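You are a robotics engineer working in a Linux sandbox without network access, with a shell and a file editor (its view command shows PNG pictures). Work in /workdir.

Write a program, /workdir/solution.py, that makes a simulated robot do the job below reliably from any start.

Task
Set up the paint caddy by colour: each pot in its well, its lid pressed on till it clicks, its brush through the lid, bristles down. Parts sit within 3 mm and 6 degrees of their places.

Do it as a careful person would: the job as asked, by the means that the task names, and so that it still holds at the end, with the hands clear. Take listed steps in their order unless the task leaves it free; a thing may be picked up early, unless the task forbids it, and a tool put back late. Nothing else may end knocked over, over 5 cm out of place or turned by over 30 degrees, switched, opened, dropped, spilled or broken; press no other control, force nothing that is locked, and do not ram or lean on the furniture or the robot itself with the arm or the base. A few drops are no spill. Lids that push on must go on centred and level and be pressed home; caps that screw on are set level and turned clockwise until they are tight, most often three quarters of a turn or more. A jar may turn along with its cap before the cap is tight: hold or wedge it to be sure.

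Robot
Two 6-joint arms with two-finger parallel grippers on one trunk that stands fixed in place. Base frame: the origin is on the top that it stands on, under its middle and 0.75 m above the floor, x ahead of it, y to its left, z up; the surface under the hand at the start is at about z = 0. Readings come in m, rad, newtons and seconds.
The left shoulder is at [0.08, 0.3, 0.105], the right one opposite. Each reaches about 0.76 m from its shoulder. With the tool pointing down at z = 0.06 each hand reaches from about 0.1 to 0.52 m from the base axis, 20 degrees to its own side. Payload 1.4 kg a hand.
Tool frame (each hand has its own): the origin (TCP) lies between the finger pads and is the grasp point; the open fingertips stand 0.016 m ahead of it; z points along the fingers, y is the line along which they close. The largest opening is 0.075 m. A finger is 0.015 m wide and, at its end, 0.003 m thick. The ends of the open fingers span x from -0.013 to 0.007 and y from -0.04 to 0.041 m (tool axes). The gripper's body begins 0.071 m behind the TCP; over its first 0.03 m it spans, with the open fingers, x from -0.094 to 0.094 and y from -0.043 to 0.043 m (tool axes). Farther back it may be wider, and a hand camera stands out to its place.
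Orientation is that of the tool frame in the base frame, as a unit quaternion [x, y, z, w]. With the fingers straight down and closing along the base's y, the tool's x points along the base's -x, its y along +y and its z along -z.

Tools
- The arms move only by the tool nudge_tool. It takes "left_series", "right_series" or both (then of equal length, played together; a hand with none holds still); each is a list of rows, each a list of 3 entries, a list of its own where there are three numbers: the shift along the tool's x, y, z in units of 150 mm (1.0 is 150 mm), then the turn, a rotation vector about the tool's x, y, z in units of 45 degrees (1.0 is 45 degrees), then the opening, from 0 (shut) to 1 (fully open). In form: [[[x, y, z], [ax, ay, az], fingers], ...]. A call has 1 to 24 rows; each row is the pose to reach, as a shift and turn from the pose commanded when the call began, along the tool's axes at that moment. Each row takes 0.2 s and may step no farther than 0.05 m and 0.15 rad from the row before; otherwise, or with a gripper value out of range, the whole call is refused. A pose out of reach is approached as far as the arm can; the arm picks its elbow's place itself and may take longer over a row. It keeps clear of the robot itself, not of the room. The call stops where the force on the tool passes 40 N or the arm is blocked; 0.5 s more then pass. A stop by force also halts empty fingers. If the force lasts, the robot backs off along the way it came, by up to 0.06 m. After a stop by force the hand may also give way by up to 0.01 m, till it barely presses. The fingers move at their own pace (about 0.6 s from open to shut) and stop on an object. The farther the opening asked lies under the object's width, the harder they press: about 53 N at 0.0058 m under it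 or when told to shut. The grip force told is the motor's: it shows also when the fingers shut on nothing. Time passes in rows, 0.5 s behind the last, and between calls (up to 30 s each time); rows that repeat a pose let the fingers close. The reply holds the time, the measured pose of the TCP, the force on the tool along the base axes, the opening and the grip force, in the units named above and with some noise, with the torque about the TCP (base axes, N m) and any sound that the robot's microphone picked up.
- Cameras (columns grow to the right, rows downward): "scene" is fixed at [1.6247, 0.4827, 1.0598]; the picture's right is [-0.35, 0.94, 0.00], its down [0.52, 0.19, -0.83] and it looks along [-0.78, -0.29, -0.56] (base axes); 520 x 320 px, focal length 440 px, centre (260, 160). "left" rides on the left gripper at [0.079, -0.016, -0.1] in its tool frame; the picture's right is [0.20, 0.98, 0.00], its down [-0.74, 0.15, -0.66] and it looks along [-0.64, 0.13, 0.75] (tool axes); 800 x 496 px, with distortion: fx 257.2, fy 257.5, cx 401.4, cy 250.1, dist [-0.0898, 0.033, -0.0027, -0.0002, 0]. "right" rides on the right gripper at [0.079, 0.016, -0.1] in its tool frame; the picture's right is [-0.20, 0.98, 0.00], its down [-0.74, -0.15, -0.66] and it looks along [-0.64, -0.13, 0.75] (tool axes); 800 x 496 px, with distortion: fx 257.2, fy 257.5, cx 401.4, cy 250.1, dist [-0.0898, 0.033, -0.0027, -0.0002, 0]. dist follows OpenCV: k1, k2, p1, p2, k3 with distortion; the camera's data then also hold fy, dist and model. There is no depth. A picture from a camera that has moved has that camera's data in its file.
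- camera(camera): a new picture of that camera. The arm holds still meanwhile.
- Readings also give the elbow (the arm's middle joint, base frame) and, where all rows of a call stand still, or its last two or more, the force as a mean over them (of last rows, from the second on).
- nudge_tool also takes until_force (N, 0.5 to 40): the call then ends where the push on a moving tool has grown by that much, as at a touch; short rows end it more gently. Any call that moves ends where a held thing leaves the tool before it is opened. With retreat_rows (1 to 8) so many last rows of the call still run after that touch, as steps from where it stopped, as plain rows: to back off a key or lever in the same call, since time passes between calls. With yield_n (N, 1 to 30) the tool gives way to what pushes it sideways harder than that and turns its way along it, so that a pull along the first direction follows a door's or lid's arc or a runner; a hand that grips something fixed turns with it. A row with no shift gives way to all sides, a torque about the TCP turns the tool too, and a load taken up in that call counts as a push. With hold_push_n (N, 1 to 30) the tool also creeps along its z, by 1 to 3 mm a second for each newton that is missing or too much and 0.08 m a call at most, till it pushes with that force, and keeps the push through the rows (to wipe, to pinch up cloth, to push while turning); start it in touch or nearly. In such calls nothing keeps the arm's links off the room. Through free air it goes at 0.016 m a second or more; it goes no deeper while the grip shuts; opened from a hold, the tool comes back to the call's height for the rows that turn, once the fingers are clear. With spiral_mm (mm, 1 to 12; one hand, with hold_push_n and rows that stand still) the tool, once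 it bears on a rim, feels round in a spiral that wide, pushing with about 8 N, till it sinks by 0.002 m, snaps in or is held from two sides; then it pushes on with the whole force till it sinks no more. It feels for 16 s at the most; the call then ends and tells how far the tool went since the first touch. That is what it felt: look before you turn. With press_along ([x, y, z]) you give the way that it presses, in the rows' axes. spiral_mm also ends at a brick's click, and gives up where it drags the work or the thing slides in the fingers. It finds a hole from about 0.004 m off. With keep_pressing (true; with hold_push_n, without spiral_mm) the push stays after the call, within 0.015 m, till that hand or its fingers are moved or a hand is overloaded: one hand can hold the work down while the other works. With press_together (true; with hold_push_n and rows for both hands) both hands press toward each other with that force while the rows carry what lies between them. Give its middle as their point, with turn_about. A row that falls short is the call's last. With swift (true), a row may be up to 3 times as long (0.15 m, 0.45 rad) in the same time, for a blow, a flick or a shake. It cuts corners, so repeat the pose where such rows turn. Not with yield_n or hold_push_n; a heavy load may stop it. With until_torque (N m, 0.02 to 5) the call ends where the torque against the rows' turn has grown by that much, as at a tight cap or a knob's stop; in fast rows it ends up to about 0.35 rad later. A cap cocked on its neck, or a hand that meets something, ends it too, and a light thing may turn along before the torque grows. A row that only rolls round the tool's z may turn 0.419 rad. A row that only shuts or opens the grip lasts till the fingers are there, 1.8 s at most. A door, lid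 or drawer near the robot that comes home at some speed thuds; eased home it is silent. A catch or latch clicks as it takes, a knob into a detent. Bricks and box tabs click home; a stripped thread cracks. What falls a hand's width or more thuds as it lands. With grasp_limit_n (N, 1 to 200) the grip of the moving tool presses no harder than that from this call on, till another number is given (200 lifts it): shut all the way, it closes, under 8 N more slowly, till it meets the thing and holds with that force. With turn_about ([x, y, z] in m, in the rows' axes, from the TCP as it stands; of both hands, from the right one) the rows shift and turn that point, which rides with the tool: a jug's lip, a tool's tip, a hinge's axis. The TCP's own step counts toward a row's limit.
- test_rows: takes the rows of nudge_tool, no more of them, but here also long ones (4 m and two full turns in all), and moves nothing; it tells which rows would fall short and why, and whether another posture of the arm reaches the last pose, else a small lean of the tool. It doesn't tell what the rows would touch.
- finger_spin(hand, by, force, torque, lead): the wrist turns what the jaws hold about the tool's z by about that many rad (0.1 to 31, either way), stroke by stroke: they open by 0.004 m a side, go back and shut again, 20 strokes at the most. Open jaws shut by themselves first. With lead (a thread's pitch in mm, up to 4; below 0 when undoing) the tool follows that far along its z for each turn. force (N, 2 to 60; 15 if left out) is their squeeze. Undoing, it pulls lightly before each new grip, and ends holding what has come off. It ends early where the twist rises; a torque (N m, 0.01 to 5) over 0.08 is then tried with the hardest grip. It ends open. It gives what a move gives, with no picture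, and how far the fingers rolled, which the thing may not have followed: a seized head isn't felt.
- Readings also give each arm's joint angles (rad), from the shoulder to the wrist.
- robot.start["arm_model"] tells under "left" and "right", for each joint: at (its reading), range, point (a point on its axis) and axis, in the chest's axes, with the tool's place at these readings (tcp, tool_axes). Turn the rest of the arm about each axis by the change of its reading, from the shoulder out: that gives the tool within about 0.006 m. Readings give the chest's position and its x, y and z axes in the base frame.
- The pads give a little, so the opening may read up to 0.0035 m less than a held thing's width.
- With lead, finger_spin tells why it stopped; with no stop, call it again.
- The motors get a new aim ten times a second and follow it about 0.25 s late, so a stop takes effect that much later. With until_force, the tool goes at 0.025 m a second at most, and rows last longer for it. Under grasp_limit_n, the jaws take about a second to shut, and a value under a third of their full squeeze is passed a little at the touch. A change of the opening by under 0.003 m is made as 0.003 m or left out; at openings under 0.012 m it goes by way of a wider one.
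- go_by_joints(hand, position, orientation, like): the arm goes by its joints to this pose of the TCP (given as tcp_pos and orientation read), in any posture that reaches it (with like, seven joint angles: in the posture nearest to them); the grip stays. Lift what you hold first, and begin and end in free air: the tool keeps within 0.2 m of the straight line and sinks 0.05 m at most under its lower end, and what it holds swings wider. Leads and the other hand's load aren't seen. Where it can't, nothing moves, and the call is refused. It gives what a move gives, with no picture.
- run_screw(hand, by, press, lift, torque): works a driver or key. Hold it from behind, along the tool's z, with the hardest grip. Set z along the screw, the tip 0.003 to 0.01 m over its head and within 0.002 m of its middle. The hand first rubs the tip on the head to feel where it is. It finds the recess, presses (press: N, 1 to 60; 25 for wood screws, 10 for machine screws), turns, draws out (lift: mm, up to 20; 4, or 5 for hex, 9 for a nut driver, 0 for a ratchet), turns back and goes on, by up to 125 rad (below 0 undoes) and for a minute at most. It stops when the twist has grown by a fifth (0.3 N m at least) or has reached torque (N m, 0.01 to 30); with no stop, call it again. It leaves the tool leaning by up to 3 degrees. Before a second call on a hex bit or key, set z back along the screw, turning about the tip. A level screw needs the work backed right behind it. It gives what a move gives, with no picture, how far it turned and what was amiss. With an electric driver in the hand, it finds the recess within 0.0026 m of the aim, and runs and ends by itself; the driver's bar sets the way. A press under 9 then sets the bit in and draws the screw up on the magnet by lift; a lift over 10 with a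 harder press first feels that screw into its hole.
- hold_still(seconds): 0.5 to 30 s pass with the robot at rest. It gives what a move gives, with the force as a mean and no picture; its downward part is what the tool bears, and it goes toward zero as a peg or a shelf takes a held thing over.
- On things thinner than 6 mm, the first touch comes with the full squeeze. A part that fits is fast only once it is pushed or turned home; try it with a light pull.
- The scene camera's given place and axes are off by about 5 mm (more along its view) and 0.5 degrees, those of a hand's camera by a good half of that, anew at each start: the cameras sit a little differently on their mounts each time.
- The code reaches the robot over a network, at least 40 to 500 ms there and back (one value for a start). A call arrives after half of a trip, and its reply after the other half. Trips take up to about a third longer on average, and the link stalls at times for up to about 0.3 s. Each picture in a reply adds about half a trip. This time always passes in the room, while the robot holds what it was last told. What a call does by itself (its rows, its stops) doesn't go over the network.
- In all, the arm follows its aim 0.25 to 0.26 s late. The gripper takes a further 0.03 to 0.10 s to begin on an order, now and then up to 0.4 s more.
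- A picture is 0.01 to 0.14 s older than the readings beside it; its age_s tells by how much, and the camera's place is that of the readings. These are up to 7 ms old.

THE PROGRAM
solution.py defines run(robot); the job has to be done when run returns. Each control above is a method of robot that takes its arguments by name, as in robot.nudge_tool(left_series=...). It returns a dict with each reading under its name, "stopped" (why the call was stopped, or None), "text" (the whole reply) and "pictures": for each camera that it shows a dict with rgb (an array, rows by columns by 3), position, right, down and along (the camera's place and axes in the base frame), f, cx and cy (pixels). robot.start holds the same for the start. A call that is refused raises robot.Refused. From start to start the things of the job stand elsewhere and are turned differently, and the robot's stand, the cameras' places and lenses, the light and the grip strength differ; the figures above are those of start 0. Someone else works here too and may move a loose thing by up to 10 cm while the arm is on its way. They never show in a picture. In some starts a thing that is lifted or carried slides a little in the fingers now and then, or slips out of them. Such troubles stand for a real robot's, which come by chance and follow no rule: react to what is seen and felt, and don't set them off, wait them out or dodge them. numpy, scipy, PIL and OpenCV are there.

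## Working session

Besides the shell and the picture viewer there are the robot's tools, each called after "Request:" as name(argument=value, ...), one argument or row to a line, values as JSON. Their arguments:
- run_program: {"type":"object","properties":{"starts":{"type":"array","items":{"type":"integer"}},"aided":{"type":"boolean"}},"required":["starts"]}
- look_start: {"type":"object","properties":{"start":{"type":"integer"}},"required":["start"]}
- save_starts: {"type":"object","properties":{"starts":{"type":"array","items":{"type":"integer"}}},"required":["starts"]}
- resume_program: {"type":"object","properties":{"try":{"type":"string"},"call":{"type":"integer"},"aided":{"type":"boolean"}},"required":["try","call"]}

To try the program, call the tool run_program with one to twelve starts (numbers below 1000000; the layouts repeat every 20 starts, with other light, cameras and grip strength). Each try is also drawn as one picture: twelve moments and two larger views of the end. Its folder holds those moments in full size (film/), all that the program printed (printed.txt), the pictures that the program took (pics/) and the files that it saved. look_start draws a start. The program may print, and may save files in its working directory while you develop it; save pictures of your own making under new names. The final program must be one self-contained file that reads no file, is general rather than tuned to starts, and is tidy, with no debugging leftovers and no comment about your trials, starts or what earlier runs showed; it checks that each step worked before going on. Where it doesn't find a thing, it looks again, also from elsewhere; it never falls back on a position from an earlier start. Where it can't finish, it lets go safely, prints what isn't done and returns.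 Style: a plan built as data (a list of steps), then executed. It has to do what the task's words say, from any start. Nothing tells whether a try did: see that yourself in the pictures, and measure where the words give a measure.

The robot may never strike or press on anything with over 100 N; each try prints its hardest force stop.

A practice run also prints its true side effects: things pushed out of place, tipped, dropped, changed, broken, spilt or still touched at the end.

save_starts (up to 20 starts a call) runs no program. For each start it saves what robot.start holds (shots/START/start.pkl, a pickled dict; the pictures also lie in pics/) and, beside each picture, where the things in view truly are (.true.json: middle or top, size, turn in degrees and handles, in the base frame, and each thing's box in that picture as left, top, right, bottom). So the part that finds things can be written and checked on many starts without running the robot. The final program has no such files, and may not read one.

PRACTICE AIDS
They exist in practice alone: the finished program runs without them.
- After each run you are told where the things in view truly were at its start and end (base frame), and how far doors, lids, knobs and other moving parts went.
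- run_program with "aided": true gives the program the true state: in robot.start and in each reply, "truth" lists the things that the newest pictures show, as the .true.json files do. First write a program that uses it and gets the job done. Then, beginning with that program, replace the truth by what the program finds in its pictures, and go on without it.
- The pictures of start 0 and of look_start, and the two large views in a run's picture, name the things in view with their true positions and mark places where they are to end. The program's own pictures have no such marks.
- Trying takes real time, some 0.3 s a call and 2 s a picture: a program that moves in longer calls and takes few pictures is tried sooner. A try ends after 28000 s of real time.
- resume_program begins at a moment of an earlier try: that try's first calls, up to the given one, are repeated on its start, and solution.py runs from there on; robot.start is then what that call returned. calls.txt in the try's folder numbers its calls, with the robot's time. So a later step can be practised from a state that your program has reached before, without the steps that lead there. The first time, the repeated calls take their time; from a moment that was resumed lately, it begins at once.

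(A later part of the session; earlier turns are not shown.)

```bash
cd /workdir; ls; wc -l src/* dev/*.py; cat src/a_base.py
```

```text
dev
m_scene0.png
m_scene1.png
mont.py
pics
runs
shots
solution.py
src
start0
v.png
v2.png
z7.png
   276 src/a_base.py
   191 src/b_vision.py
   225 src/c2_table.py
   298 src/c_arm.py
   431 src/d_job.py
    13 dev/build.py
    19 dev/cal1.py
    55 dev/cal2.py
    26 dev/cal3.py
     5 dev/ed.py
    72 dev/geo.py
    47 dev/kin.py
    27 dev/lag.py
    21 dev/lib.py
   129 dev/mock.py
    17 dev/mount.py
    31 dev/mount2.py
    41 dev/replay.py
    81 dev/shim.py
    12 dev/show.py
    23 dev/stiff.py
     9 dev/t_arm.py
    37 dev/t_budget.py
    36 dev/t_err.py
    26 dev/t_final.py
    20 dev/t_fit.py
    11 dev/t_map.py
     6 dev/t_ov.py
    31 dev/t_plan.py
    11 dev/t_seat.py
    17 dev/t_self.py
    36 dev/t_self2.py
    33 dev/t_shape.py
    28 dev/t_stage.py
    10 dev/t_trace.py
    26 dev/t_vis.py
    22 dev/t_wells.py
    11 dev/v.py
    14 dev/x_lid.py
    15 dev/x_self.py
  2439 total
"""Set up a paint caddy by colour: each pot in its well, its lid pressed on, its brush through the lid.

The hand cameras guide everything. The caddy's six rings serve as a target that calibrates the
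arms, the parts are measured by fitting their outlines, and each part is measured again in the
fingers before it goes in. Lengths are in metres, poses are 4 x 4 matrices in the base frame.
"""
import itertools
from contextlib import suppress

import cv2
import numpy as np
from scipy.linalg import block_diag
from scipy.optimize import least_squares
from scipy.sparse.csgraph import dijkstra
from scipy.spatial.transform import Rotation

KINDS = ("pot", "lid", "brush")
COLOURS = ("red", "orange", "yellow", "green", "blue", "purple")
PLAIN, BLIND = 6, 7  # pixel labels besides the colours

# The kit. Profiles are (radius, height) from the foot up.
MAT = 0.009
CADDY_TOP = 0.037
CADDY_HALF = (0.088, 0.133, 0.0185)
WELL_PITCH = 0.088
WELLS = WELL_PITCH * np.array([(i - 0.5, j - 1, 0) for i in range(2) for j in range(3)])
SLEEVE_TOP = 0.069
WAIST = 0.047  # where the lid's hole is on a brush that is home
PROFILES = {
    "ring": [(0.0358, 0.0)],
    "pot": [(0.024, 0.0), (0.025, 0.001), (0.025, 0.0548), (0.0238, 0.056)],
    "lid": [(0.0283, 0.0), (0.0283, 0.0153), (0.0273, 0.0163)],
    "brush": [(0.0049, 0.0432), (0.0055, 0.11), (0.0051, 0.141), (0.0034, 0.15)],  # its coloured handle
    "sleeve": [(0.0105, 0.0), (0.0105, SLEEVE_TOP - MAT)],
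}
SEAT = {"pot": 0.017, "lid": 0.0607, "brush": 0.021}  # height of a part's foot when it is home
MOUTH = {"pot": CADDY_TOP, "lid": 0.073, "brush": 0.077}  # height of what it goes into
HOVER = {"pot": 0.105, "lid": 0.118, "brush": 0.118}  # height of its foot on the way there
GRIP_HEIGHT = {"pot": 0.037, "lid": 0.0115, "brush": 0.122}
GRIP_OPENING = {"pot": 0.070, "lid": 0.075, "brush": 0.034}
BEST_TILT = {"pot": 15, "lid": 15, "brush": 28}
STRIDE = {"pot": 0.006, "lid": 0.004, "brush": 0.008}  # of the steps by which it is lowered into its place
JAMMED = {"pot": 0.009, "lid": 0.0065, "brush": 0.012}  # stopped so far above its place, it rests on an edge
ASIDE = np.array([(0, 0, 0), (0, 0, 0), (18, 0, 0), (-9, 16, 0), (-9, -16, 0), (-22, 0, 0), (11, 19, 0),
                  (11, -19, 0)]) / 10000  # where to try then
PRESS = (15, 20, 25, 29, 32, 35)  # newtons on a lid, till it clicks
LIFT = 0.075
TOUCH = 4.5  # newtons that tell a touch from the friction of the joints
SIGHT = 0.45  # how far a hand camera sees well
NEAR = 0.13  # parts so near the work are checked in each picture
WORK_AREA = ((0.06, 0.62), (-0.66, 0.66))

# The hand, in the tool frame.
FULL_OPENING = 0.075
PINCH = np.array([0.0, 0.0, 0.010])
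FINGER_EDGES = np.array([[(7, 1.6, 15.5), (7, 6.2, -10.3)], [(7, 6.2, -10.3), (7, 22.4, -47)],
                         [(-4.5, 0, 16), (-31.8, 0, -18)]]) / 1000
FINGER_HULLS = [np.array(hull) / 1000 for hull in (
    [(7, 0, 16), (7, 2, 16), (-5, 0, 17), (7, 6.5, -10), (7, 0, -10), (-27, 0, -11)],
    [(7, 0, -10), (7, 6.5, -10), (-27, 0, -11), (7, 24, -51), (7, 24, -68), (7, 0, -68), (-50, 0, -45)])]
FINGER_BALLS = np.array([
    (2, 2, 12, 4.5), (-2, 2, 5, 7), (-6, 2, -5, 10), (1, 4, -15, 6), (-16, 3, -16, 10), (-2, 7, -27, 9),
    (-24, 6, -28, 11), (-3, 11, -40, 11), (-22, 10, -40, 12), (-42, 8, -44, 11), (-4, 12, -55, 12),
    (-25, 12, -57, 13), (-48, 12, -57, 13), (-70, 12, -60, 12), (-85, 12, -63, 9)]) / 1000
BODY_BALLS = np.array([(x, y, -85, 20) for x in (-75, -45, -12) for y in (-30, 0, 30)]
                      + [(-45, 0, z, 34) for z in (-115, -150, -185)]) / 1000

# Spreads of a turn and a shift.
LOOSE = np.repeat([0.1, 0.05], 3)
SLACK = np.repeat([0.004, 0.001], 3)
FREE = np.repeat([0.15, 0.01], 3)
STANDING = np.array([0.002, 0.002, 0.002, 0.01, 0.01, 0.0015])
SEATED = {"pot": np.array([0.002, 0.002, 0.002, 0.001, 0.001, 0.0005]),
          "lid": np.array([0.002, 0.002, 0.002, 0.001, 0.001, 0.0005]),
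          "brush": np.array([0.06, 0.06, 0.002, 0.001, 0.001, 0.0005])}
TIPS = {"pot": [(0, 0, 0)], "lid": [(0, 0, 0)],  # the ways in which a part may lean in its place
        "brush": [(0, 0, 0), (0.07, 0, 0), (-0.07, 0, 0), (0, 0.07, 0), (0, -0.07, 0)]}
PINCHED = {"pot": np.array([0.01, 0.1, 0.01, 0.003, 0.001, 0.003]),
           "lid": np.array([0.01, 0.1, 0.01, 0.003, 0.001, 0.003]),
           "brush": np.array([0.015, 0.03, 0.015, 0.002, 0.001, 0.003])}
SWELL = 0.3  # pixels by which an outline may seem too wide or too narrow

UP = np.array([0.0, 0.0, 1.0])


class Trouble(Exception):
    """A step did not go as meant."""


# ---------------------------------------------------------------- geometry

def unit(v):
    return v / np.maximum(np.linalg.norm(v, axis=-1, keepdims=True), 1e-12)


def dot(a, b):
    return (a * b).sum(-1)


def turn(vector):
    vector = np.asarray(vector, float)
    return Rotation.from_rotvec(vector.reshape(-1, 3)).as_matrix().reshape(vector.shape + (3,))


def pose(position=(0, 0, 0), rotation=np.eye(3)):
    position = np.asarray(position, float)
    result = np.zeros(np.broadcast_shapes(position.shape[:-1], rotation.shape[:-2]) + (4, 4))
    result[..., :3, :3], result[..., :3, 3], result[..., 3, 3] = rotation, position, 1
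    return result


def inverse(frame):
    back = np.swapaxes(frame[..., :3, :3], -1, -2)
    return pose(-dot(back, frame[..., None, :3, 3]), back)


def carry(frame, points):
    """Points (n, 3) given in a frame, or in many frames, in the base frame."""
    return points @ np.swapaxes(frame[..., :3, :3], -1, -2) + frame[..., None, :3, 3]


def moved(frame, step):
    """The frame turned by step[:3] about its origin and shifted by step[3:]."""
    return pose(frame[..., :3, 3] + step[..., 3:], turn(step[..., :3]) @ frame[..., :3, :3])


def step_to(goal, frame):
    """The step for which moved(frame, step) is the goal."""
    spin = goal[..., :3, :3] @ np.swapaxes(frame[..., :3, :3], -1, -2)
    vector = Rotation.from_matrix(spin.reshape(-1, 3, 3)).as_rotvec().reshape(spin.shape[:-1])
    return np.concatenate([vector, goal[..., :3, 3] - frame[..., :3, 3]], -1)


def raised(frame, height):
    return pose(np.multiply.outer(height, UP)) @ frame


def standing(foot, axis=UP):
    """The pose of a round thing from its foot and axis."""
    axis = np.asarray(axis, float)
    about = unit(np.cross(UP, axis) + [1e-9, 0, 0])
    return pose(foot, turn(about * np.arccos(np.clip(axis[..., 2:], -1, 1))))


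def pointing(yaw, tilt):
    """The tool pointing down, its fingers tilted away from its camera toward the heading yaw."""
    return turn(np.multiply.outer(yaw, UP)) @ turn(np.multiply.outer(tilt, [0, -1, 0])) @ np.diag([-1.0, 1, -1])


def backed(tool, distance):
    """The tool drawn back as straight up as it can go without moving across its fingers."""
    across = tool[..., :3, 1]
    return pose(unit(UP - across * across[..., 2:]) * np.asarray(distance)[..., None]) @ tool


def grip_on(kind, yaw, tilt):
    """The tool's pose in the frame of a part that it grips."""
    return pose(UP * GRIP_HEIGHT[kind], pointing(yaw, tilt)) @ pose(-PINCH)


def spots(cell, height):
    """A grid over the work area."""
    return np.stack(np.meshgrid(*(np.arange(*span, cell) for span in WORK_AREA), [height], indexing="ij"), -1)[:, :, 0]


def distance(a, b):
    return np.linalg.norm(a - b, axis=-1)


def lean(frame):
    return np.degrees(np.arccos(np.clip(frame[..., 2, 2], -1, 1)))


def size(kind):
    """Radius and height."""
    return np.max(PROFILES[kind], axis=0)


POLE = (pose((0, 0, 0.5)), (0.05, 0.05, 0.5), True)  # the robot's trunk
FOOT_HALF = (0.042, 0.106, 0.067)  # the room that the robot keeps free round the foot of an arm


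class Thing:
    """A round thing; its frame lies in the middle of its foot, with z along its axis."""

    def __init__(self, kind, colour=None, frame=None):
        self.kind, self.colour, self.frame = kind, colour, frame
        self.radius, self.height = size(kind)
        self.carried, self.clicked, self.last_seen = False, False, None

    def __str__(self):
        return f"{self.colour} {self.kind}"

    @property
    def middle(self):
        return self.frame[:3, 3] + self.frame[:3, 2] * self.height / 2

    def solid(self):
        return pose(self.middle, self.frame[:3, :3]), (self.radius, self.radius, self.height / 2), True

    def balls(self):
        """Balls (x, y, z, radius) that fill its outside, in its own frame."""
        small = min(self.radius, 0.006)
        angles = np.linspace(0, 2 * np.pi, 12 if self.radius > small else 1, endpoint=False)
        heights = np.linspace(small, self.height - small, int(self.height / 0.014) + 1)
        ring = self.radius - small
        return np.array([(ring * np.cos(a), ring * np.sin(a), z, small) for a in angles for z in heights])


class Solids:
    """Cylinders and boxes, each given as (frame, half sizes, whether it is round)."""

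    def __init__(self, solids):
        self.into = inverse(np.array([s[0] for s in solids]))
        self.half = np.array([s[1] for s in solids], float)[:, None]
        self.round = np.array([s[2] for s in solids])[:, None]

    def distance(self, points):
        local = carry(self.into, points.reshape(-1, 3))
        over = np.abs(local) - self.half
        x = np.where(self.round, np.hypot(local[..., 0], local[..., 1]) - self.half[..., 0], over[..., 0])
        y, z = np.where(self.round, -1.0, over[..., 1]), over[..., 2]
        outside = np.sqrt(np.maximum(x, 0) ** 2 + np.maximum(y, 0) ** 2 + np.maximum(z, 0) ** 2)
        inside = np.minimum(np.maximum(np.maximum(x, y), z), 0)
        return (outside + inside).min(0).reshape(points.shape[:-1])

    def hide(self, eye, points):
        """Which of the points lie behind a solid as seen from the eye."""
        start = carry(self.into, eye[None])
        ray = carry(self.into, points) - start + 1e-12
        half = self.half + [0.002, 0.002, 0.0]
        ends = np.stack([(-half - start) / ray, (half - start) / ray])
        enter, leave = ends.min(0).max(-1), ends.max(0).min(-1)
        a, b = dot(ray[..., :2], ray[..., :2]), dot(ray[..., :2], start[..., :2])
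        square = b * b - a * (dot(start[..., :2], start[..., :2]) - half[..., 0] ** 2)
        root = np.sqrt(np.maximum(square, 0))
        enter = np.where(self.round, np.maximum(enter, (-b - root) / a), enter)
        leave = np.where(self.round, np.minimum(leave, (-b + root) / a), leave)
        return ((enter < leave) & (leave > 0) & (leave < 0.99)).any(0)


def outline(kind, frames, eye, count):
    """The outline of a round thing at each of the frames as seen from the eye.

    Gives points, their outward directions across the view, and which of them are on the outline.
    """
    profile = np.array(PROFILES[kind])
    along = np.diff(profile, axis=0)
    faces = np.vstack([(0, -1), unit(np.c_[along[:, 1], -along[:, 0]]), (0, 1)])
    seen_from = carry(inverse(frames), eye[None])
    angles = np.linspace(0, 2 * np.pi, count, endpoint=False)
    radial = np.c_[np.cos(angles), np.sin(angles), np.zeros(count)]
    points, normals, valid = [], [], []
    for i, (radius, height) in enumerate(profile):
        circle = radial * radius + UP * height
        sight = seen_from - circle
        below, above = (dot(sight, radial * face[0] + UP * face[1]) > 0 for face in faces[i:i + 2])
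        normal = unit(np.cross(np.cross(UP, radial), sight))
        inner = profile[:, 1].mean() * UP - circle
        points.append(np.broadcast_to(circle, sight.shape))
        normals.append(-normal * np.sign(dot(normal, inner))[..., None])
        valid.append(below != above)
    for start, run, face in zip(profile, along, faces[1:]):
        share = (np.arange(int(run[1] * count * 4)) + 0.5) / max(int(run[1] * count * 4), 1)
        cosine = (start[0] - face[1] * (seen_from[..., 2] - start[1]) / face[0]) / np.hypot(
            seen_from[..., 0], seen_from[..., 1])
        for side in (-1, 1):
            angle = np.arctan2(seen_from[..., 1], seen_from[..., 0]) + side * np.arccos(np.clip(cosine, -1, 1))
            out = np.stack([np.cos(angle), np.sin(angle), 0 * angle], -1)
            line = out * (start[0] + share * run[0])[:, None] + UP * (start[1] + share * run[1])[:, None]
            points.append(line)
            normals.append(np.broadcast_to(out * face[0] + UP * face[1], line.shape))
            valid.append(np.broadcast_to(np.abs(cosine) < 1, line.shape[:-1]))
    points, normals, valid = (np.concatenate(part, 1) for part in (points, normals, valid))
    return carry(frames, points), normals @ np.swapaxes(frames[:, :3, :3], 1, 2), valid
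```

```bash
cd /workdir; cat src/b_vision.py
```

```text
# ---------------------------------------------------------------- seeing

def camera_pose(picture):
    axes = np.transpose([picture["right"], picture["down"], picture["along"]])
    return pose(picture["position"], Rotation.from_matrix(axes).as_matrix())


def colour_labels(image):
    hue, strength, light = cv2.split(cv2.cvtColor(cv2.GaussianBlur(image, (0, 0), 0.7) / 255, cv2.COLOR_RGB2HSV))
    hue = np.where(hue > 330, hue - 360, hue)
    orange = ((hue < 26) & (strength > 0.33)) | ((hue < 33) & (strength > 0.68) & (light > 0.85))
    yellow = (hue > 38) & (hue < 75) & (strength > np.where(hue > 46, 0.33, 0.55))
    tests = [(hue < 9) & (strength > 0.3), (hue > 10) & orange, yellow,
             (hue > 95) & (hue < 165) & (strength > 0.2), (hue > 200) & (hue < 240) & (strength > 0.25),
             (hue > 248) & (hue < 305) & (strength > 0.18)]
    return np.select([test & (light > 0.04) for test in tests], range(6), PLAIN).astype(np.uint8)


class Fit:
    """The motion that brings a model onto the picture, its covariance, and how well the model then matches."""

    def __init__(self, motion, doubt, matched, visible, total):
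        self.motion, self.doubt, self.matched = motion, doubt, matched
        self.support = matched / max(visible, 1)
        self.coverage = visible / max(total, 1)

    def good(self, support=0.7, coverage=0.35):
        return self.support >= support and self.coverage >= coverage and self.matched >= 20


class View:
    """A picture from a hand camera; eye is the camera's pose."""

    def __init__(self, picture, eye):
        rgb = picture["rgb"].astype(np.float32)
        rows, columns = rgb.shape[:2]
        gripper = rgb[int(0.81 * rows):int(0.95 * rows), int(0.4 * columns):int(0.6 * columns)]
        grey = gripper.mean((0, 1)) * (0.96, 1, 0.975)
        self.image = rgb * (grey[1] / grey).astype(np.float32)
        self.labels = colour_labels(self.image)
        self.glare = cv2.GaussianBlur(rgb, (0, 0), 0.7).max(2) > 240  # overexposed: it may be of any colour
        self.labels[:2] = self.labels[-2:] = self.labels[:, :2] = self.labels[:, -2:] = BLIND
        self.focal = np.array([picture["f"], picture.get("fy", picture["f"])])
        self.centre = np.array([picture["cx"], picture["cy"]])
        self.distortion = picture.get("dist", np.zeros(5))
        self.eye = eye

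    def pixels(self, points, eye=None):
        eye = self.eye if eye is None else eye
        local = (points - eye[:3, 3]) @ eye[:3, :3]
        flat = np.clip(local[..., :2] / np.maximum(local[..., 2:], 1e-6), -4, 4)
        flat[local[..., 2] < 0.01] = 4
        x, y = flat[..., 0], flat[..., 1]
        k1, k2, p1, p2, k3 = self.distortion
        r = x * x + y * y
        skew = np.stack([2 * p1 * x * y + p2 * (r + 2 * x * x), p1 * (r + 2 * y * y) + 2 * p2 * x * y], -1)
        return (flat * (1 + r * (k1 + r * (k2 + r * k3)))[..., None] + skew) * self.focal + self.centre

    def label_at(self, pixels):
        """The pixels' labels, and whether they glare."""
        at = np.clip(np.rint(pixels), 0, np.array(self.labels.shape[::-1]) - 1).astype(int)
        labels = self.labels[at[..., 1], at[..., 0]]
        return labels, self.glare[at[..., 1], at[..., 0]] & (labels != BLIND)

    def cover_fingers(self, mount, opening):
        for hull in FINGER_HULLS:
            pair = [(hull + [0, opening / 2, 0]) * [1, side, 1] for side in (-1, 1)]
            for corners in pair if opening > 0.02 else [np.vstack(pair)]:  # a narrow gap lies in deep shade
                shape = cv2.convexHull(np.rint(self.pixels(corners, mount)).astype(np.int32))
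                cv2.fillConvexPoly(self.labels, shape, BLIND)
                cv2.polylines(self.labels, [shape], True, BLIND, 3)
        self.labels[int(0.75 * len(self.labels)):] = BLIND

    def edges(self, pixels, normals, colours, window):
        """How far along each normal the colour ends, whether it does, and whether that can be told."""
        offsets = np.arange(-window - 2, window + 2.01, 0.5)
        line = (pixels[:, None] + offsets[:, None] * normals[:, None]).astype(np.float32)
        values = cv2.remap(self.image, line[..., 0], line[..., 1], cv2.INTER_LINEAR)
        labels, glare = self.label_at(line)
        own = labels == colours[:, None]
        hue = unit((values * own[..., None]).sum(1, keepdims=True))
        values = values - 0.7 * hue * dot(values, hue)[..., None]  # shading counts less than a change of colour
        slope = np.linalg.norm(values[:, 6:-2] - values[:, 2:-6], axis=2)
        ends = (own | glare)[:, :-8] & ~own[:, 8:] & (labels[:, 8:] != BLIND)
        score = slope * ends * np.where(glare[:, 8:], 0.15, 1)
        rows, best = np.arange(len(pixels)), np.clip(score.argmax(1), 2, slope.shape[1] - 3)
        best += np.stack([slope[rows, best + k] for k in (-1, 0, 1)]).argmax(0) - 1
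        before, peak, after = (slope[rows, best + k] for k in (-1, 0, 1))
        fine = np.clip((after - before) / (2 * np.maximum(2 * peak - before - after, 1e-6)), -1, 1)
        inside, outside = len(offsets) // 2 - 5, len(offsets) // 2 + 5
        telling = (own | (labels == PLAIN) & ~glare)[:, inside] & (~own & (labels != BLIND))[:, outside]
        return offsets[4:-4][best] + 0.5 * fine, score.max(1) > 2, telling

    def align(self, things, pivot, spread, solids, windows=(10, 5, 3, 3), above=-1.0):
        """Fit the outlines of rigidly joined things, which may turn and shift by about spread in the frame pivot."""
        axes = block_diag(pivot[:3, :3], pivot[:3, :3], 1)
        values, prior = np.zeros(7), axes @ np.diag(np.r_[spread, SWELL] ** -2.0) @ axes.T
        step, swell = values[:6], values[6:]
        about, eye = pose(pivot[:3, 3]), self.eye[:3, 3]
        for window in windows:
            motion = moved(about, step) @ inverse(about)
            parts = [outline(t.kind, (motion @ t.frame)[None], eye, 64) for t in things]
            points, outward = (np.concatenate([part[k][part[2]] for part in parts]) for k in (0, 1))
            colours = np.concatenate([np.full(p[2].sum(), COLOURS.index(t.colour)) for p, t in zip(parts, things)])
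            points = carry(inverse(motion), points)
            total = (points[:, 2] > above).sum()
            keep = ~solids.hide(eye, points) & (points[:, 2] > above)
            points, outward, colours = points[keep], outward[keep], colours[keep]
            if len(points) < 8:
                return Fit(np.eye(4), np.eye(6), 0, 0, 1)
            now = carry(motion, points)
            start, tangent = self.pixels(now), unit(np.cross(outward, now - eye))
            normals = unit(self.pixels(now + 1e-4 * tangent) - start)[:, ::-1] * (1, -1)
            normals *= np.sign(dot(normals, self.pixels(now + 1e-4 * outward) - start))[:, None]
            offsets, found, telling = self.edges(start, normals, colours, window)
            for _ in range(4):
                now = carry(moved(about, step) @ inverse(about), points)
                here = self.pixels(now)
                miss = offsets - dot(here - start, normals) - swell
                slope = np.stack([dot(self.pixels(now + e) - here, normals) for e in 1e-5 * np.eye(3)], 1) / 1e-5
                jacobian = np.c_[np.cross(now - pivot[:3, 3] - step[3:], slope), slope, np.ones(len(now))]
                weight = found / (1 + (miss / (0.2 * window)) ** 2)
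                information = jacobian.T @ (jacobian * weight[:, None])
                values += np.linalg.solve(information + prior, jacobian.T @ (weight * miss) - prior @ values)
        matched = found & (np.abs(miss) < 1.2)
        self.drawn = getattr(self, "drawn", []) + [(here, matched, telling | matched)]  # dbg
        self.swell = swell[0]  # dbg
        doubt = np.linalg.inv(information + prior)[:6, :6]
        return Fit(moved(about, step) @ inverse(about), doubt, matched.sum(), (telling | matched).sum(), total)

    def votes(self, kind, colour, frames, above=-1.0):
        """For each frame, from -1 to 1, how well the colour's pixels agree with the thing being there."""
        points, outward, valid = outline(kind, frames, self.eye[:3, 3], 16)
        valid = valid & (points[..., 2] > above)
        (inside, glare), (outside, _) = (self.label_at(self.pixels(points + d * outward)) for d in (-0.003, 0.003))
        own = COLOURS.index(colour)
        agree = (inside == own) & (outside != own) & (outside != BLIND)
        return ((agree & valid).sum(1) - ((inside == PLAIN) & ~glare & valid).sum(1)) / np.maximum(valid.sum(1), 1)

    def ring_grids(self):
        """Sets of six discs, one of each colour, that lie as the wells do; the likeliest first."""
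        cell = 0.004
        grid = spots(cell, CADDY_TOP)
        labels = self.label_at(self.pixels(grid))[0]
        radius = np.hypot(*np.mgrid[-14:15, -14:15]) * cell
        disc, rim = radius < 0.032, (radius > 0.042) & (radius < 0.054)
        kernel = (disc / disc.sum() - rim / rim.sum()).astype(np.float32)
        discs = []
        for own in range(6):
            match = cv2.filter2D((labels == own).astype(np.float32), -1, kernel, borderType=cv2.BORDER_CONSTANT)
            for _ in range(3):
                _, best, _, (column, row) = cv2.minMaxLoc(match)
                if best > 0.5:
                    discs.append((own, grid[row, column]))
                cv2.circle(match, (column, row), 12, 0, -1)
        grids = []
        for (_, a), (_, b), (_, c) in itertools.permutations(discs, 3):
            along, across = b - a, c - a
            lengths = np.linalg.norm([along, across], axis=1)
            if np.abs(lengths - WELL_PITCH).max() > 0.028 or np.cross(across, along)[2] < 0.85 * lengths.prod():
                continue
            wanted = np.array([a + i * across + j * along for i in range(2) for j in range(3)])
            misses = np.linalg.norm(wanted[:, None] - np.array([d[1] for d in discs]), axis=2)
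            chosen = [discs[k] for k in misses.argmin(1)]
            if misses.min(1).max() < 0.028 and len({d[0] for d in chosen}) == 6:
                grids.append((misses.min(1).sum(), chosen))
        return [chosen for _, chosen in sorted(grids, key=lambda g: g[0])]


def finger_mount(views, mount, opening):
    """The camera's pose on the hand, shifted till the fingers' edges lie where the pictures show them."""
    share = np.linspace(0.08, 0.92, 12)[:, None]
    points = np.concatenate([(a + share * (b - a) + [0, opening / 2, 0]) * [1, side, 1]
                             for side in (-1, 1) for a, b in FINGER_EDGES])
    runs = np.diff(views[0].pixels(points, mount).reshape(6, 12, 2)[:, ::11], axis=1)
    normals = np.repeat(unit(runs[:, 0, ::-1] * (1, -1)), 12, axis=0)
    images = [cv2.GaussianBlur(np.log(view.image + 20), (0, 0), 1.0) for view in views]
    best = np.zeros(3)
    for reach, fine in (((8, 8, 16), 1.0), ((1, 1, 2), 0.25)):
        steps = np.meshgrid(*(np.arange(-r, r + 0.01, fine * r / reach[0]) for r in reach))
        shifts = best + np.stack(steps, -1).reshape(-1, 3) / 1000 @ mount[:3, :3].T
        at = views[0].pixels(points - shifts[:, None], mount)
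        score = 0
        for image in images:
            sides = [(at + d * normals).astype(np.float32) for d in (-1, 1)]
            one, other = (cv2.remap(image, s[..., 0], s[..., 1], cv2.INTER_LINEAR) for s in sides)
            score = score + np.sqrt(np.linalg.norm(one - other, axis=2)).mean(1)
        best = shifts[np.argmax(score)]
    return pose(best) @ mount
```

```bash
cd /workdir; cat src/c_arm.py
```

```text
# ---------------------------------------------------------------- the arms

class Arm:
    """One arm: its kinematics, what has been learnt of its errors, and its moves.

    The robot reads and is commanded in poses that are off by some degrees; true(joints) is the corrected pose.
    """

    JOINTS = [0, 1, 3, 4, 5, 6]
    TRAVEL = np.array([0.4, 0.35, 0.25, 0.2, 0.2, 0.1])  # metres that a radian of each joint counts for
    STIFFNESS = np.array([80, 80, 80, 40, 10, 10])  # N m a radian
    # Joint offsets, sag of three joints, turn and shift of the tool, shift of the base.
    ERROR_SPREAD = np.array([0.02] + [0.04] * 5 + [0.05] * 3 + [0.01] * 3 + [0.003] * 3 + [0.002] * 3)

    def __init__(self, robot, name):
        self.robot, self.name = robot, name
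        model, chest = robot.start["arm_model"][name], np.array(robot.start["chest position"])
        self.zero, self.limits, self.points, axes = (
            np.array(model[key], float)[self.JOINTS] for key in ("at", "range", "point", "axis"))
        self.points, self.axes = self.points + chest, unit(axes)
        self.tool = pose(model["tcp"] + chest, Rotation.from_matrix(np.transpose(model["tool_axes"])).as_matrix())
        wrist = self.points[5] + self.axes[5] * dot(self.points[4] - self.points[5], self.axes[5])
        self.wrist = carry(inverse(self.tool), wrist[None])
        self.links = np.linalg.norm(np.diff(np.vstack([self.points[1:4], wrist]), axis=0), axis=1)
        self.angles_at_zero = self.angles(self.tool)
        self.signs = np.sign(np.diag(self.angles(self.chain(self.zero + 0.01 * np.eye(6))[0]) - self.angles_at_zero))
        self.side = np.sign(self.points[0, 1])
        self.foot = Solids([POLE, (pose(self.points[0] * (1, 1, 0) - (0.028, 0, 0)), FOOT_HALF, False)])
        self.errors, self.offset, self.sightings = np.zeros(len(self.ERROR_SPREAD)), np.eye(4), []
        self.held, self.in_hand, self.grip, self.clicks = None, None, FULL_OPENING, 0
        self.note(robot.start)
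        self.command, self.shunned = self.reading, np.empty((0, 6))
        self.mount = self.given_mount = inverse(self.reading) @ camera_pose(robot.start["pictures"][name])

    def chain(self, joints):
        """The tool's pose and the joints' places."""
        frame, places = np.eye(4), []
        for k, (point, axis) in enumerate(zip(self.points, self.axes)):
            spin = turn(np.multiply.outer(joints[..., k] - self.zero[k], axis))
            frame = frame @ pose(point - spin @ point, spin)
            places.append(carry(frame, point[None])[..., 0, :])
        return frame @ self.tool, np.stack(places, -2)

    def angles(self, frames):
        """The joints' angles but for their zeros and signs; NaN out of reach."""
        wrist = carry(frames, self.wrist)[..., 0, :] - self.points[0]
        heading = np.arctan2(wrist[..., 1], wrist[..., 0])
        axes = turn(np.multiply.outer(-heading, UP)) @ frames[..., :3, :3]
        pitch = np.arctan2(axes[..., 0, 2], -axes[..., 2, 2]) - np.pi / 2
        shoulder = self.points[1] - self.points[0]
        out = np.hypot(wrist[..., 0], wrist[..., 1]) - np.hypot(*shoulder[:2]) - self.links[2] * np.cos(pitch)
        up = wrist[..., 2] - shoulder[2] - self.links[2] * np.sin(pitch)
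        upper, fore = self.links[:2]
        cosine = (out ** 2 + up ** 2 - upper ** 2 - fore ** 2) / (2 * upper * fore)
        bend = np.arccos(np.where(np.abs(cosine) < 1, cosine, np.nan))
        rise = np.arctan2(up, out) + np.arctan2(fore * np.sin(bend), upper + fore * np.cos(bend))
        hinge = np.stack([np.sin(pitch), 0 * pitch, -np.cos(pitch)], -1)
        roll = np.arctan2(dot(hinge, axes[..., 1]), dot(hinge, axes[..., 0]))
        return np.stack([heading, rise, bend, pitch - rise + bend, np.arcsin(axes[..., 1, 2]), roll], -1)

    def joints_for(self, readings):
        return self.zero + self.signs * (self.angles(readings) - self.angles_at_zero)

    def modelled(self, joints, errors):
        tool, places = self.chain(joints)
        middle = (tool[..., None, :3, 3] + places[..., 3:4, :]) / 2
        lever = np.linalg.norm(middle[..., :2] - self.points[0, :2], axis=-1) - np.linalg.norm(
            places[..., 1:4, :2] - self.points[0, :2], axis=-1)
        joints = joints + errors[:6]
        joints[..., 1:4] += errors[6:9] * lever
        return pose(errors[15:]) @ self.chain(joints)[0] @ pose(errors[12:15], turn(errors[9:12]))

    def misses(self, errors, caddy):
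        """How badly these errors explain the sightings of the caddy."""
        joints, eyes, seen, weights = (np.array(part) for part in zip(*self.sightings))
        expected = eyes @ inverse(self.modelled(joints, errors) @ self.mount) @ caddy
        return np.r_[np.ravel(weights @ step_to(expected, seen)[..., None]), errors / self.ERROR_SPREAD]

    def true(self, joints):
        return self.offset @ self.modelled(joints, self.errors)

    def solve(self, goals, margin=0.1):
        """The joints that truly bring the tool to the goals, and whether they keep clear of their limits."""
        readings, lost = goals, False
        for _ in range(4):
            joints = self.joints_for(readings)
            lost = np.isnan(joints).any(-1)
            joints = np.where(lost[..., None], self.zero, joints)
            better = readings @ inverse(self.true(joints)) @ goals
            readings = np.where(lost[..., None, None], readings, better)
        room = np.minimum(joints - self.limits[:, 0], self.limits[:, 1] - joints).min(-1)
        return joints, ~lost & (room > margin) & (self.bend(joints) > 0.15 + 2 * margin)

    def bend(self, joints):
        """How far the elbow is from straight."""
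        return (joints[..., 2] - self.zero[2]) * self.signs[2] + self.angles_at_zero[2]

    def balls(self, opening):
        """Balls (x, y, z, radius) that fill the hand."""
        boom = np.linspace((-0.01, 0, -0.11), self.mount[:3, 3] + (0.003, 0, -0.003), 7)
        fingers = [(FINGER_BALLS + [0, opening / 2, 0, 0]) * [1, side, 1, 1] for side in (-1, 1)]
        return np.vstack([*fingers, BODY_BALLS, np.c_[boom, [0.009] * 6 + [0.018]]])

    def leeway(self, joints, opening):
        """How far the hand is from what the robot reckons to be its own body, for each row of joints."""
        (tool, places), balls = self.chain(joints), self.balls(opening)
        hand, upper_arm = carry(tool, balls[:, :3]), np.linspace(places[:, 1], places[:, 2], 7, axis=1)
        own = distance(hand[:, :, None], upper_arm[:, None]).min(2) - 0.048
        return (np.minimum(own, self.foot.distance(hand) - 0.004) - balls[:, 3]).min(1)

    def clearance(self, joints, opening, solids, floor, loaded=True):
        """The least distance of the arm and its load from the solids, the floor and the robot, for each row."""
        balls = self.balls(opening)
        if self.held and loaded:
            load = self.held.balls()
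            balls = np.vstack([balls, np.c_[carry(self.in_hand, load[:, :3]), load[:, 3]]])
        hand, places = carry(self.true(joints), balls[:, :3]), self.chain(joints + self.errors[:6])[1]
        links = np.hstack([np.linspace(places[:, k], places[:, k + 1], 7, axis=1) for k in (1, 2)] + [places[:, 4:5]])
        near = np.minimum(solids.distance(hand), hand[..., 2] - floor) - balls[:, 3]
        return np.min([near.min(1), solids.distance(links).min(1) - 0.038, self.leeway(joints, opening)], axis=0)

    def note(self, reply):
        rotation = Rotation.from_quat(reply[f"{self.name}_orientation"]).as_matrix()
        self.posture = np.array(reply[f"{self.name}_joint angles"])
        self.read(pose(reply[f"{self.name}_tcp_pos"], rotation))
        self.opening = reply[f"{self.name}_finger_gap"]
        self.force = np.array(reply[f"{self.name}_ft_force"])
        self.clicks += any(sound in str(reply.get("heard")) for sound in ("snap", "click"))

    def read(self, reading):
        self.reading, self.joints = reading, self.joints_for(reading)
        if np.isnan(self.joints).any():
            self.joints = self.posture[self.JOINTS]

    def picture(self):
        picture = self.robot.camera(camera=self.name)["pictures"][self.name]
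        self.read(camera_pose(picture) @ inverse(self.given_mount))
        self.offset = np.eye(4)
        return View(picture, self.here @ self.mount)

    def holding(self):
        dbg("gap %.1f" % mm(self.opening))
        return -0.006 < self.opening - 2 * self.held.radius < 0.003

    @property
    def here(self):
        return self.true(self.joints)

    def take_up(self):
        """Make the robot's command a known one: at the start, and after a stop."""
        self.command = raised(self.reading, 0.004)
        orientation = Rotation.from_matrix(self.command[:3, :3]).as_quat()
        with suppress(self.robot.Refused):
            self.note(self.robot.go_by_joints(hand=self.name, position=self.command[:3, 3].tolist(),
                                              orientation=orientation.tolist(), like=self.posture.tolist()))

    def play(self, commands):
        """Go through poses in the robot's own terms."""
        while len(commands):
            part, commands = np.array(commands[:24]), commands[24:]
            steps = step_to(inverse(self.command) @ part, np.eye(4))
            rows = [[(s[3:] / 0.15).tolist(), (s[:3] / (np.pi / 4)).tolist(), self.grip / FULL_OPENING] for s in steps]
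            reply = self.robot.nudge_tool(**{f"{self.name}_series": rows})
            self.note(reply)
            self.command = part[-1]
            if reply["stopped"] or "out of reach" in reply["text"]:
                self.take_up()
                raise Trouble(f"the {self.name} arm was stopped: {reply['stopped'] or 'out of reach'}")

    def aim(self, command, pace=0.015):
        """Move the command in a straight line."""
        step = step_to(command, self.command)
        count = int(np.ceil(max(np.linalg.norm(step[3:]) / pace, np.linalg.norm(step[:3]) / 0.08, 1e-9)))
        self.play(moved(self.command, np.outer(np.arange(1, count + 1) / count, step)))

    def joints_at(self, goal):
        joints, reachable = self.solve(goal, margin=0.0)
        if not reachable:
            raise Trouble(f"the {self.name} arm can't reach")
        return joints

    def glide(self, goal):
        """Move straight to a true pose, give or take the lag of the joints."""
        self.aim(self.chain(self.joints_at(goal))[0])

    def levers(self, joints, point):
        """How a point of the hand moves with each joint."""
        places = carry(self.true(joints[..., None, :] + 1e-4 * np.eye(7, 6)), point[None])[..., 0, :]
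        return (places[..., :6, :] - places[..., 6:, :]) / 1e-4

    def creep(self, goal, point=UP * 0, aside=(0, 0)):
        """Take a short step to a true pose, keeping the lag of the joints so that it cancels.

        On the way a point of the hand is shifted aside, without the shoulder, which sticks the most.
        """
        step = self.joints_at(goal) - self.joints
        step[[0, 2, 3]] += np.linalg.solve(self.levers(self.joints, point)[[0, 2, 3]].T, (*aside, 0))
        lag = self.joints_for(self.command) - self.joints
        lag[(lag * step < 0) & (np.abs(step) > (0.001, 0.004, 0.004, 0.004, 0.004, 0.004))] = 0
        self.aim(self.chain(self.joints + lag + step)[0], pace=0.012)

    def pressing(self, joints, point, force):
        """The aims of the springy joints that push a point of the hand straight down with this force."""
        return joints - force * self.levers(joints, point)[..., 2] / self.STIFFNESS

    def press(self, point, force):
        self.aim(self.chain(self.pressing(self.joints, point, force))[0], pace=0.006)

    def follow(self, route):
        """Go through the joint angles of a route, easing in and out at each of them."""
        commands = []
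        for start, end in zip(route, route[1:]):
            poses = self.chain(np.linspace(start, end, 21))[0]
            steps = step_to(poses[1:], poses[:-1])
            need = max(np.linalg.norm(steps[:, 3:], axis=1).max() / 0.026,
                       np.linalg.norm(steps[:, :3], axis=1).max() / 0.08)
            share = np.linspace(0, 1, int(20 * need) + 3)[1:]
            share = share - 0.5 * np.sin(2 * np.pi * share) / (2 * np.pi)
            commands += list(self.chain(start + np.outer(share, end - start))[0])
        self.play(commands + commands[-1:])

        self.grip = opening
        self.play([self.command])

    def postures(self, azimuths, radii, heights, turns, tilts):
        """The reachable ones of all such postures; angles are in degrees and count toward the other arm."""
        azimuth, radius, height, swing, tilt = np.array(list(itertools.product(azimuths, radii, heights, turns, tilts))).T
        azimuth, yaw = -self.side * np.radians([azimuth, azimuth + swing])
        places = np.c_[self.points[0, :2] + radius[:, None] * np.c_[np.cos(azimuth), np.sin(azimuth)], height]
        joints, reachable = self.solve(pose(places, pointing(yaw, np.radians(tilt))))
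        return joints[reachable]

    def sees(self, joints, points):
        """Which of the points lie in the clear part of the picture, for each row of joints."""
        local = carry(inverse(self.true(joints) @ self.mount), points)
        x, y = local[..., 0] / local[..., 2], local[..., 1] / local[..., 2]
        ahead = (local[..., 2] > 0) & (np.linalg.norm(local, axis=-1) < SIGHT)
        return ahead & (np.abs(x) < 1.1) & (y > -0.8) & (y < -0.15)

    def rate(self, tools, lift, opening, solids, force):
        """The cost of working and pressing at each of the tool poses, coming from and leaving to lift above it."""
        joints, reachable = self.solve(backed(tools[..., None, :, :], np.linspace(0, lift, 4)))
        reachable = reachable.all(-1)
        costs, joints = np.full(reachable.shape, np.inf), joints[reachable]
        if len(joints):
            room = self.clearance(joints.reshape(-1, 6), opening, solids, MAT - 0.012, False).reshape(-1, 4).min(1)
            pressed = self.pressing(joints[:, 0], PINCH, force)
            room = np.minimum(room, self.leeway(pressed, opening) + 0.004)
            joints = np.hstack([joints, pressed[:, None]])
            wrist = joints[:, 0, 4:] - self.limits[4:].mean(1)
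            end = np.minimum(joints - self.limits[:, 0], self.limits[:, 1] - joints).min((1, 2))
            bend = self.bend(joints).min(1)
            strain = dot(wrist, wrist * (2.0, 0.4)) + 0.05 / np.maximum(end, 1e-3) + 0.3 / bend ** 2
            strain += 3 * (distance(joints[:, :1], self.shunned) < 0.3).sum(1)
            costs[reachable] = np.where(room > 0.004, 0.04 / np.clip(room, 0.004, 0.02) + strain, np.inf)
        return costs

    def route(self, goal, solids, floor):
        """Joint angles to go through on a clear way to the goal."""
        def room(joints):
            return self.clearance(joints, max(self.opening, self.grip), solids, floor)

        def clear(a, b):
            length = distance(*self.true(np.array([a, b]))[:, :3, 3]) + 0.1 * np.abs(b - a).max()
            joints = np.linspace(a, b, int(length / 0.014) + 3)
            from_ends = distance(self.true(joints)[:, None, :3, 3], self.true(ends)[:, :3, 3])
            return (room(joints) > np.minimum((at_ends + 0.15 * from_ends).min(1), 0.018)).all()

        ends = np.array([self.joints, goal])
        at_ends = np.minimum(room(ends), 0.018) - 0.003
        if clear(*ends):
            return ends
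        random = np.random.default_rng(0)
        for scatter in (0.15, 0.3, 0.5):
            vias = ends[0] + np.outer(random.uniform(-0.2, 1.2, 500).clip(0, 1), ends[1] - ends[0])
            vias += scatter * random.normal(size=vias.shape) * (0.7, 1, 1, 1, 0.5, 0.5)
            vias = vias[((vias > self.limits[:, 0] + 0.1) & (vias < self.limits[:, 1] - 0.1)).all(1)]
            vias = vias[self.bend(vias) > 0.35]
            nodes = np.vstack([ends, vias[room(vias) > 0.022][:90]])
            costs = distance(nodes[:, None] * self.TRAVEL, nodes * self.TRAVEL) + 0.05
            checked = set()
            for _ in range(250):
                lengths, onward = dijkstra(costs, indices=1, return_predecessors=True)
                if np.isinf(lengths[0]):
                    break
                path = [0]
                while path[-1] != 1:
                    path.append(onward[path[-1]])
                for a, b in zip(path, path[1:]):
                    if (a, b) not in checked and not clear(nodes[a], nodes[b]):
                        costs[a, b] = costs[b, a] = 0
                        break
                    checked.add((a, b))
                else:
                    return nodes[path]
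        raise Trouble(f"no clear way for the {self.name} arm")
```

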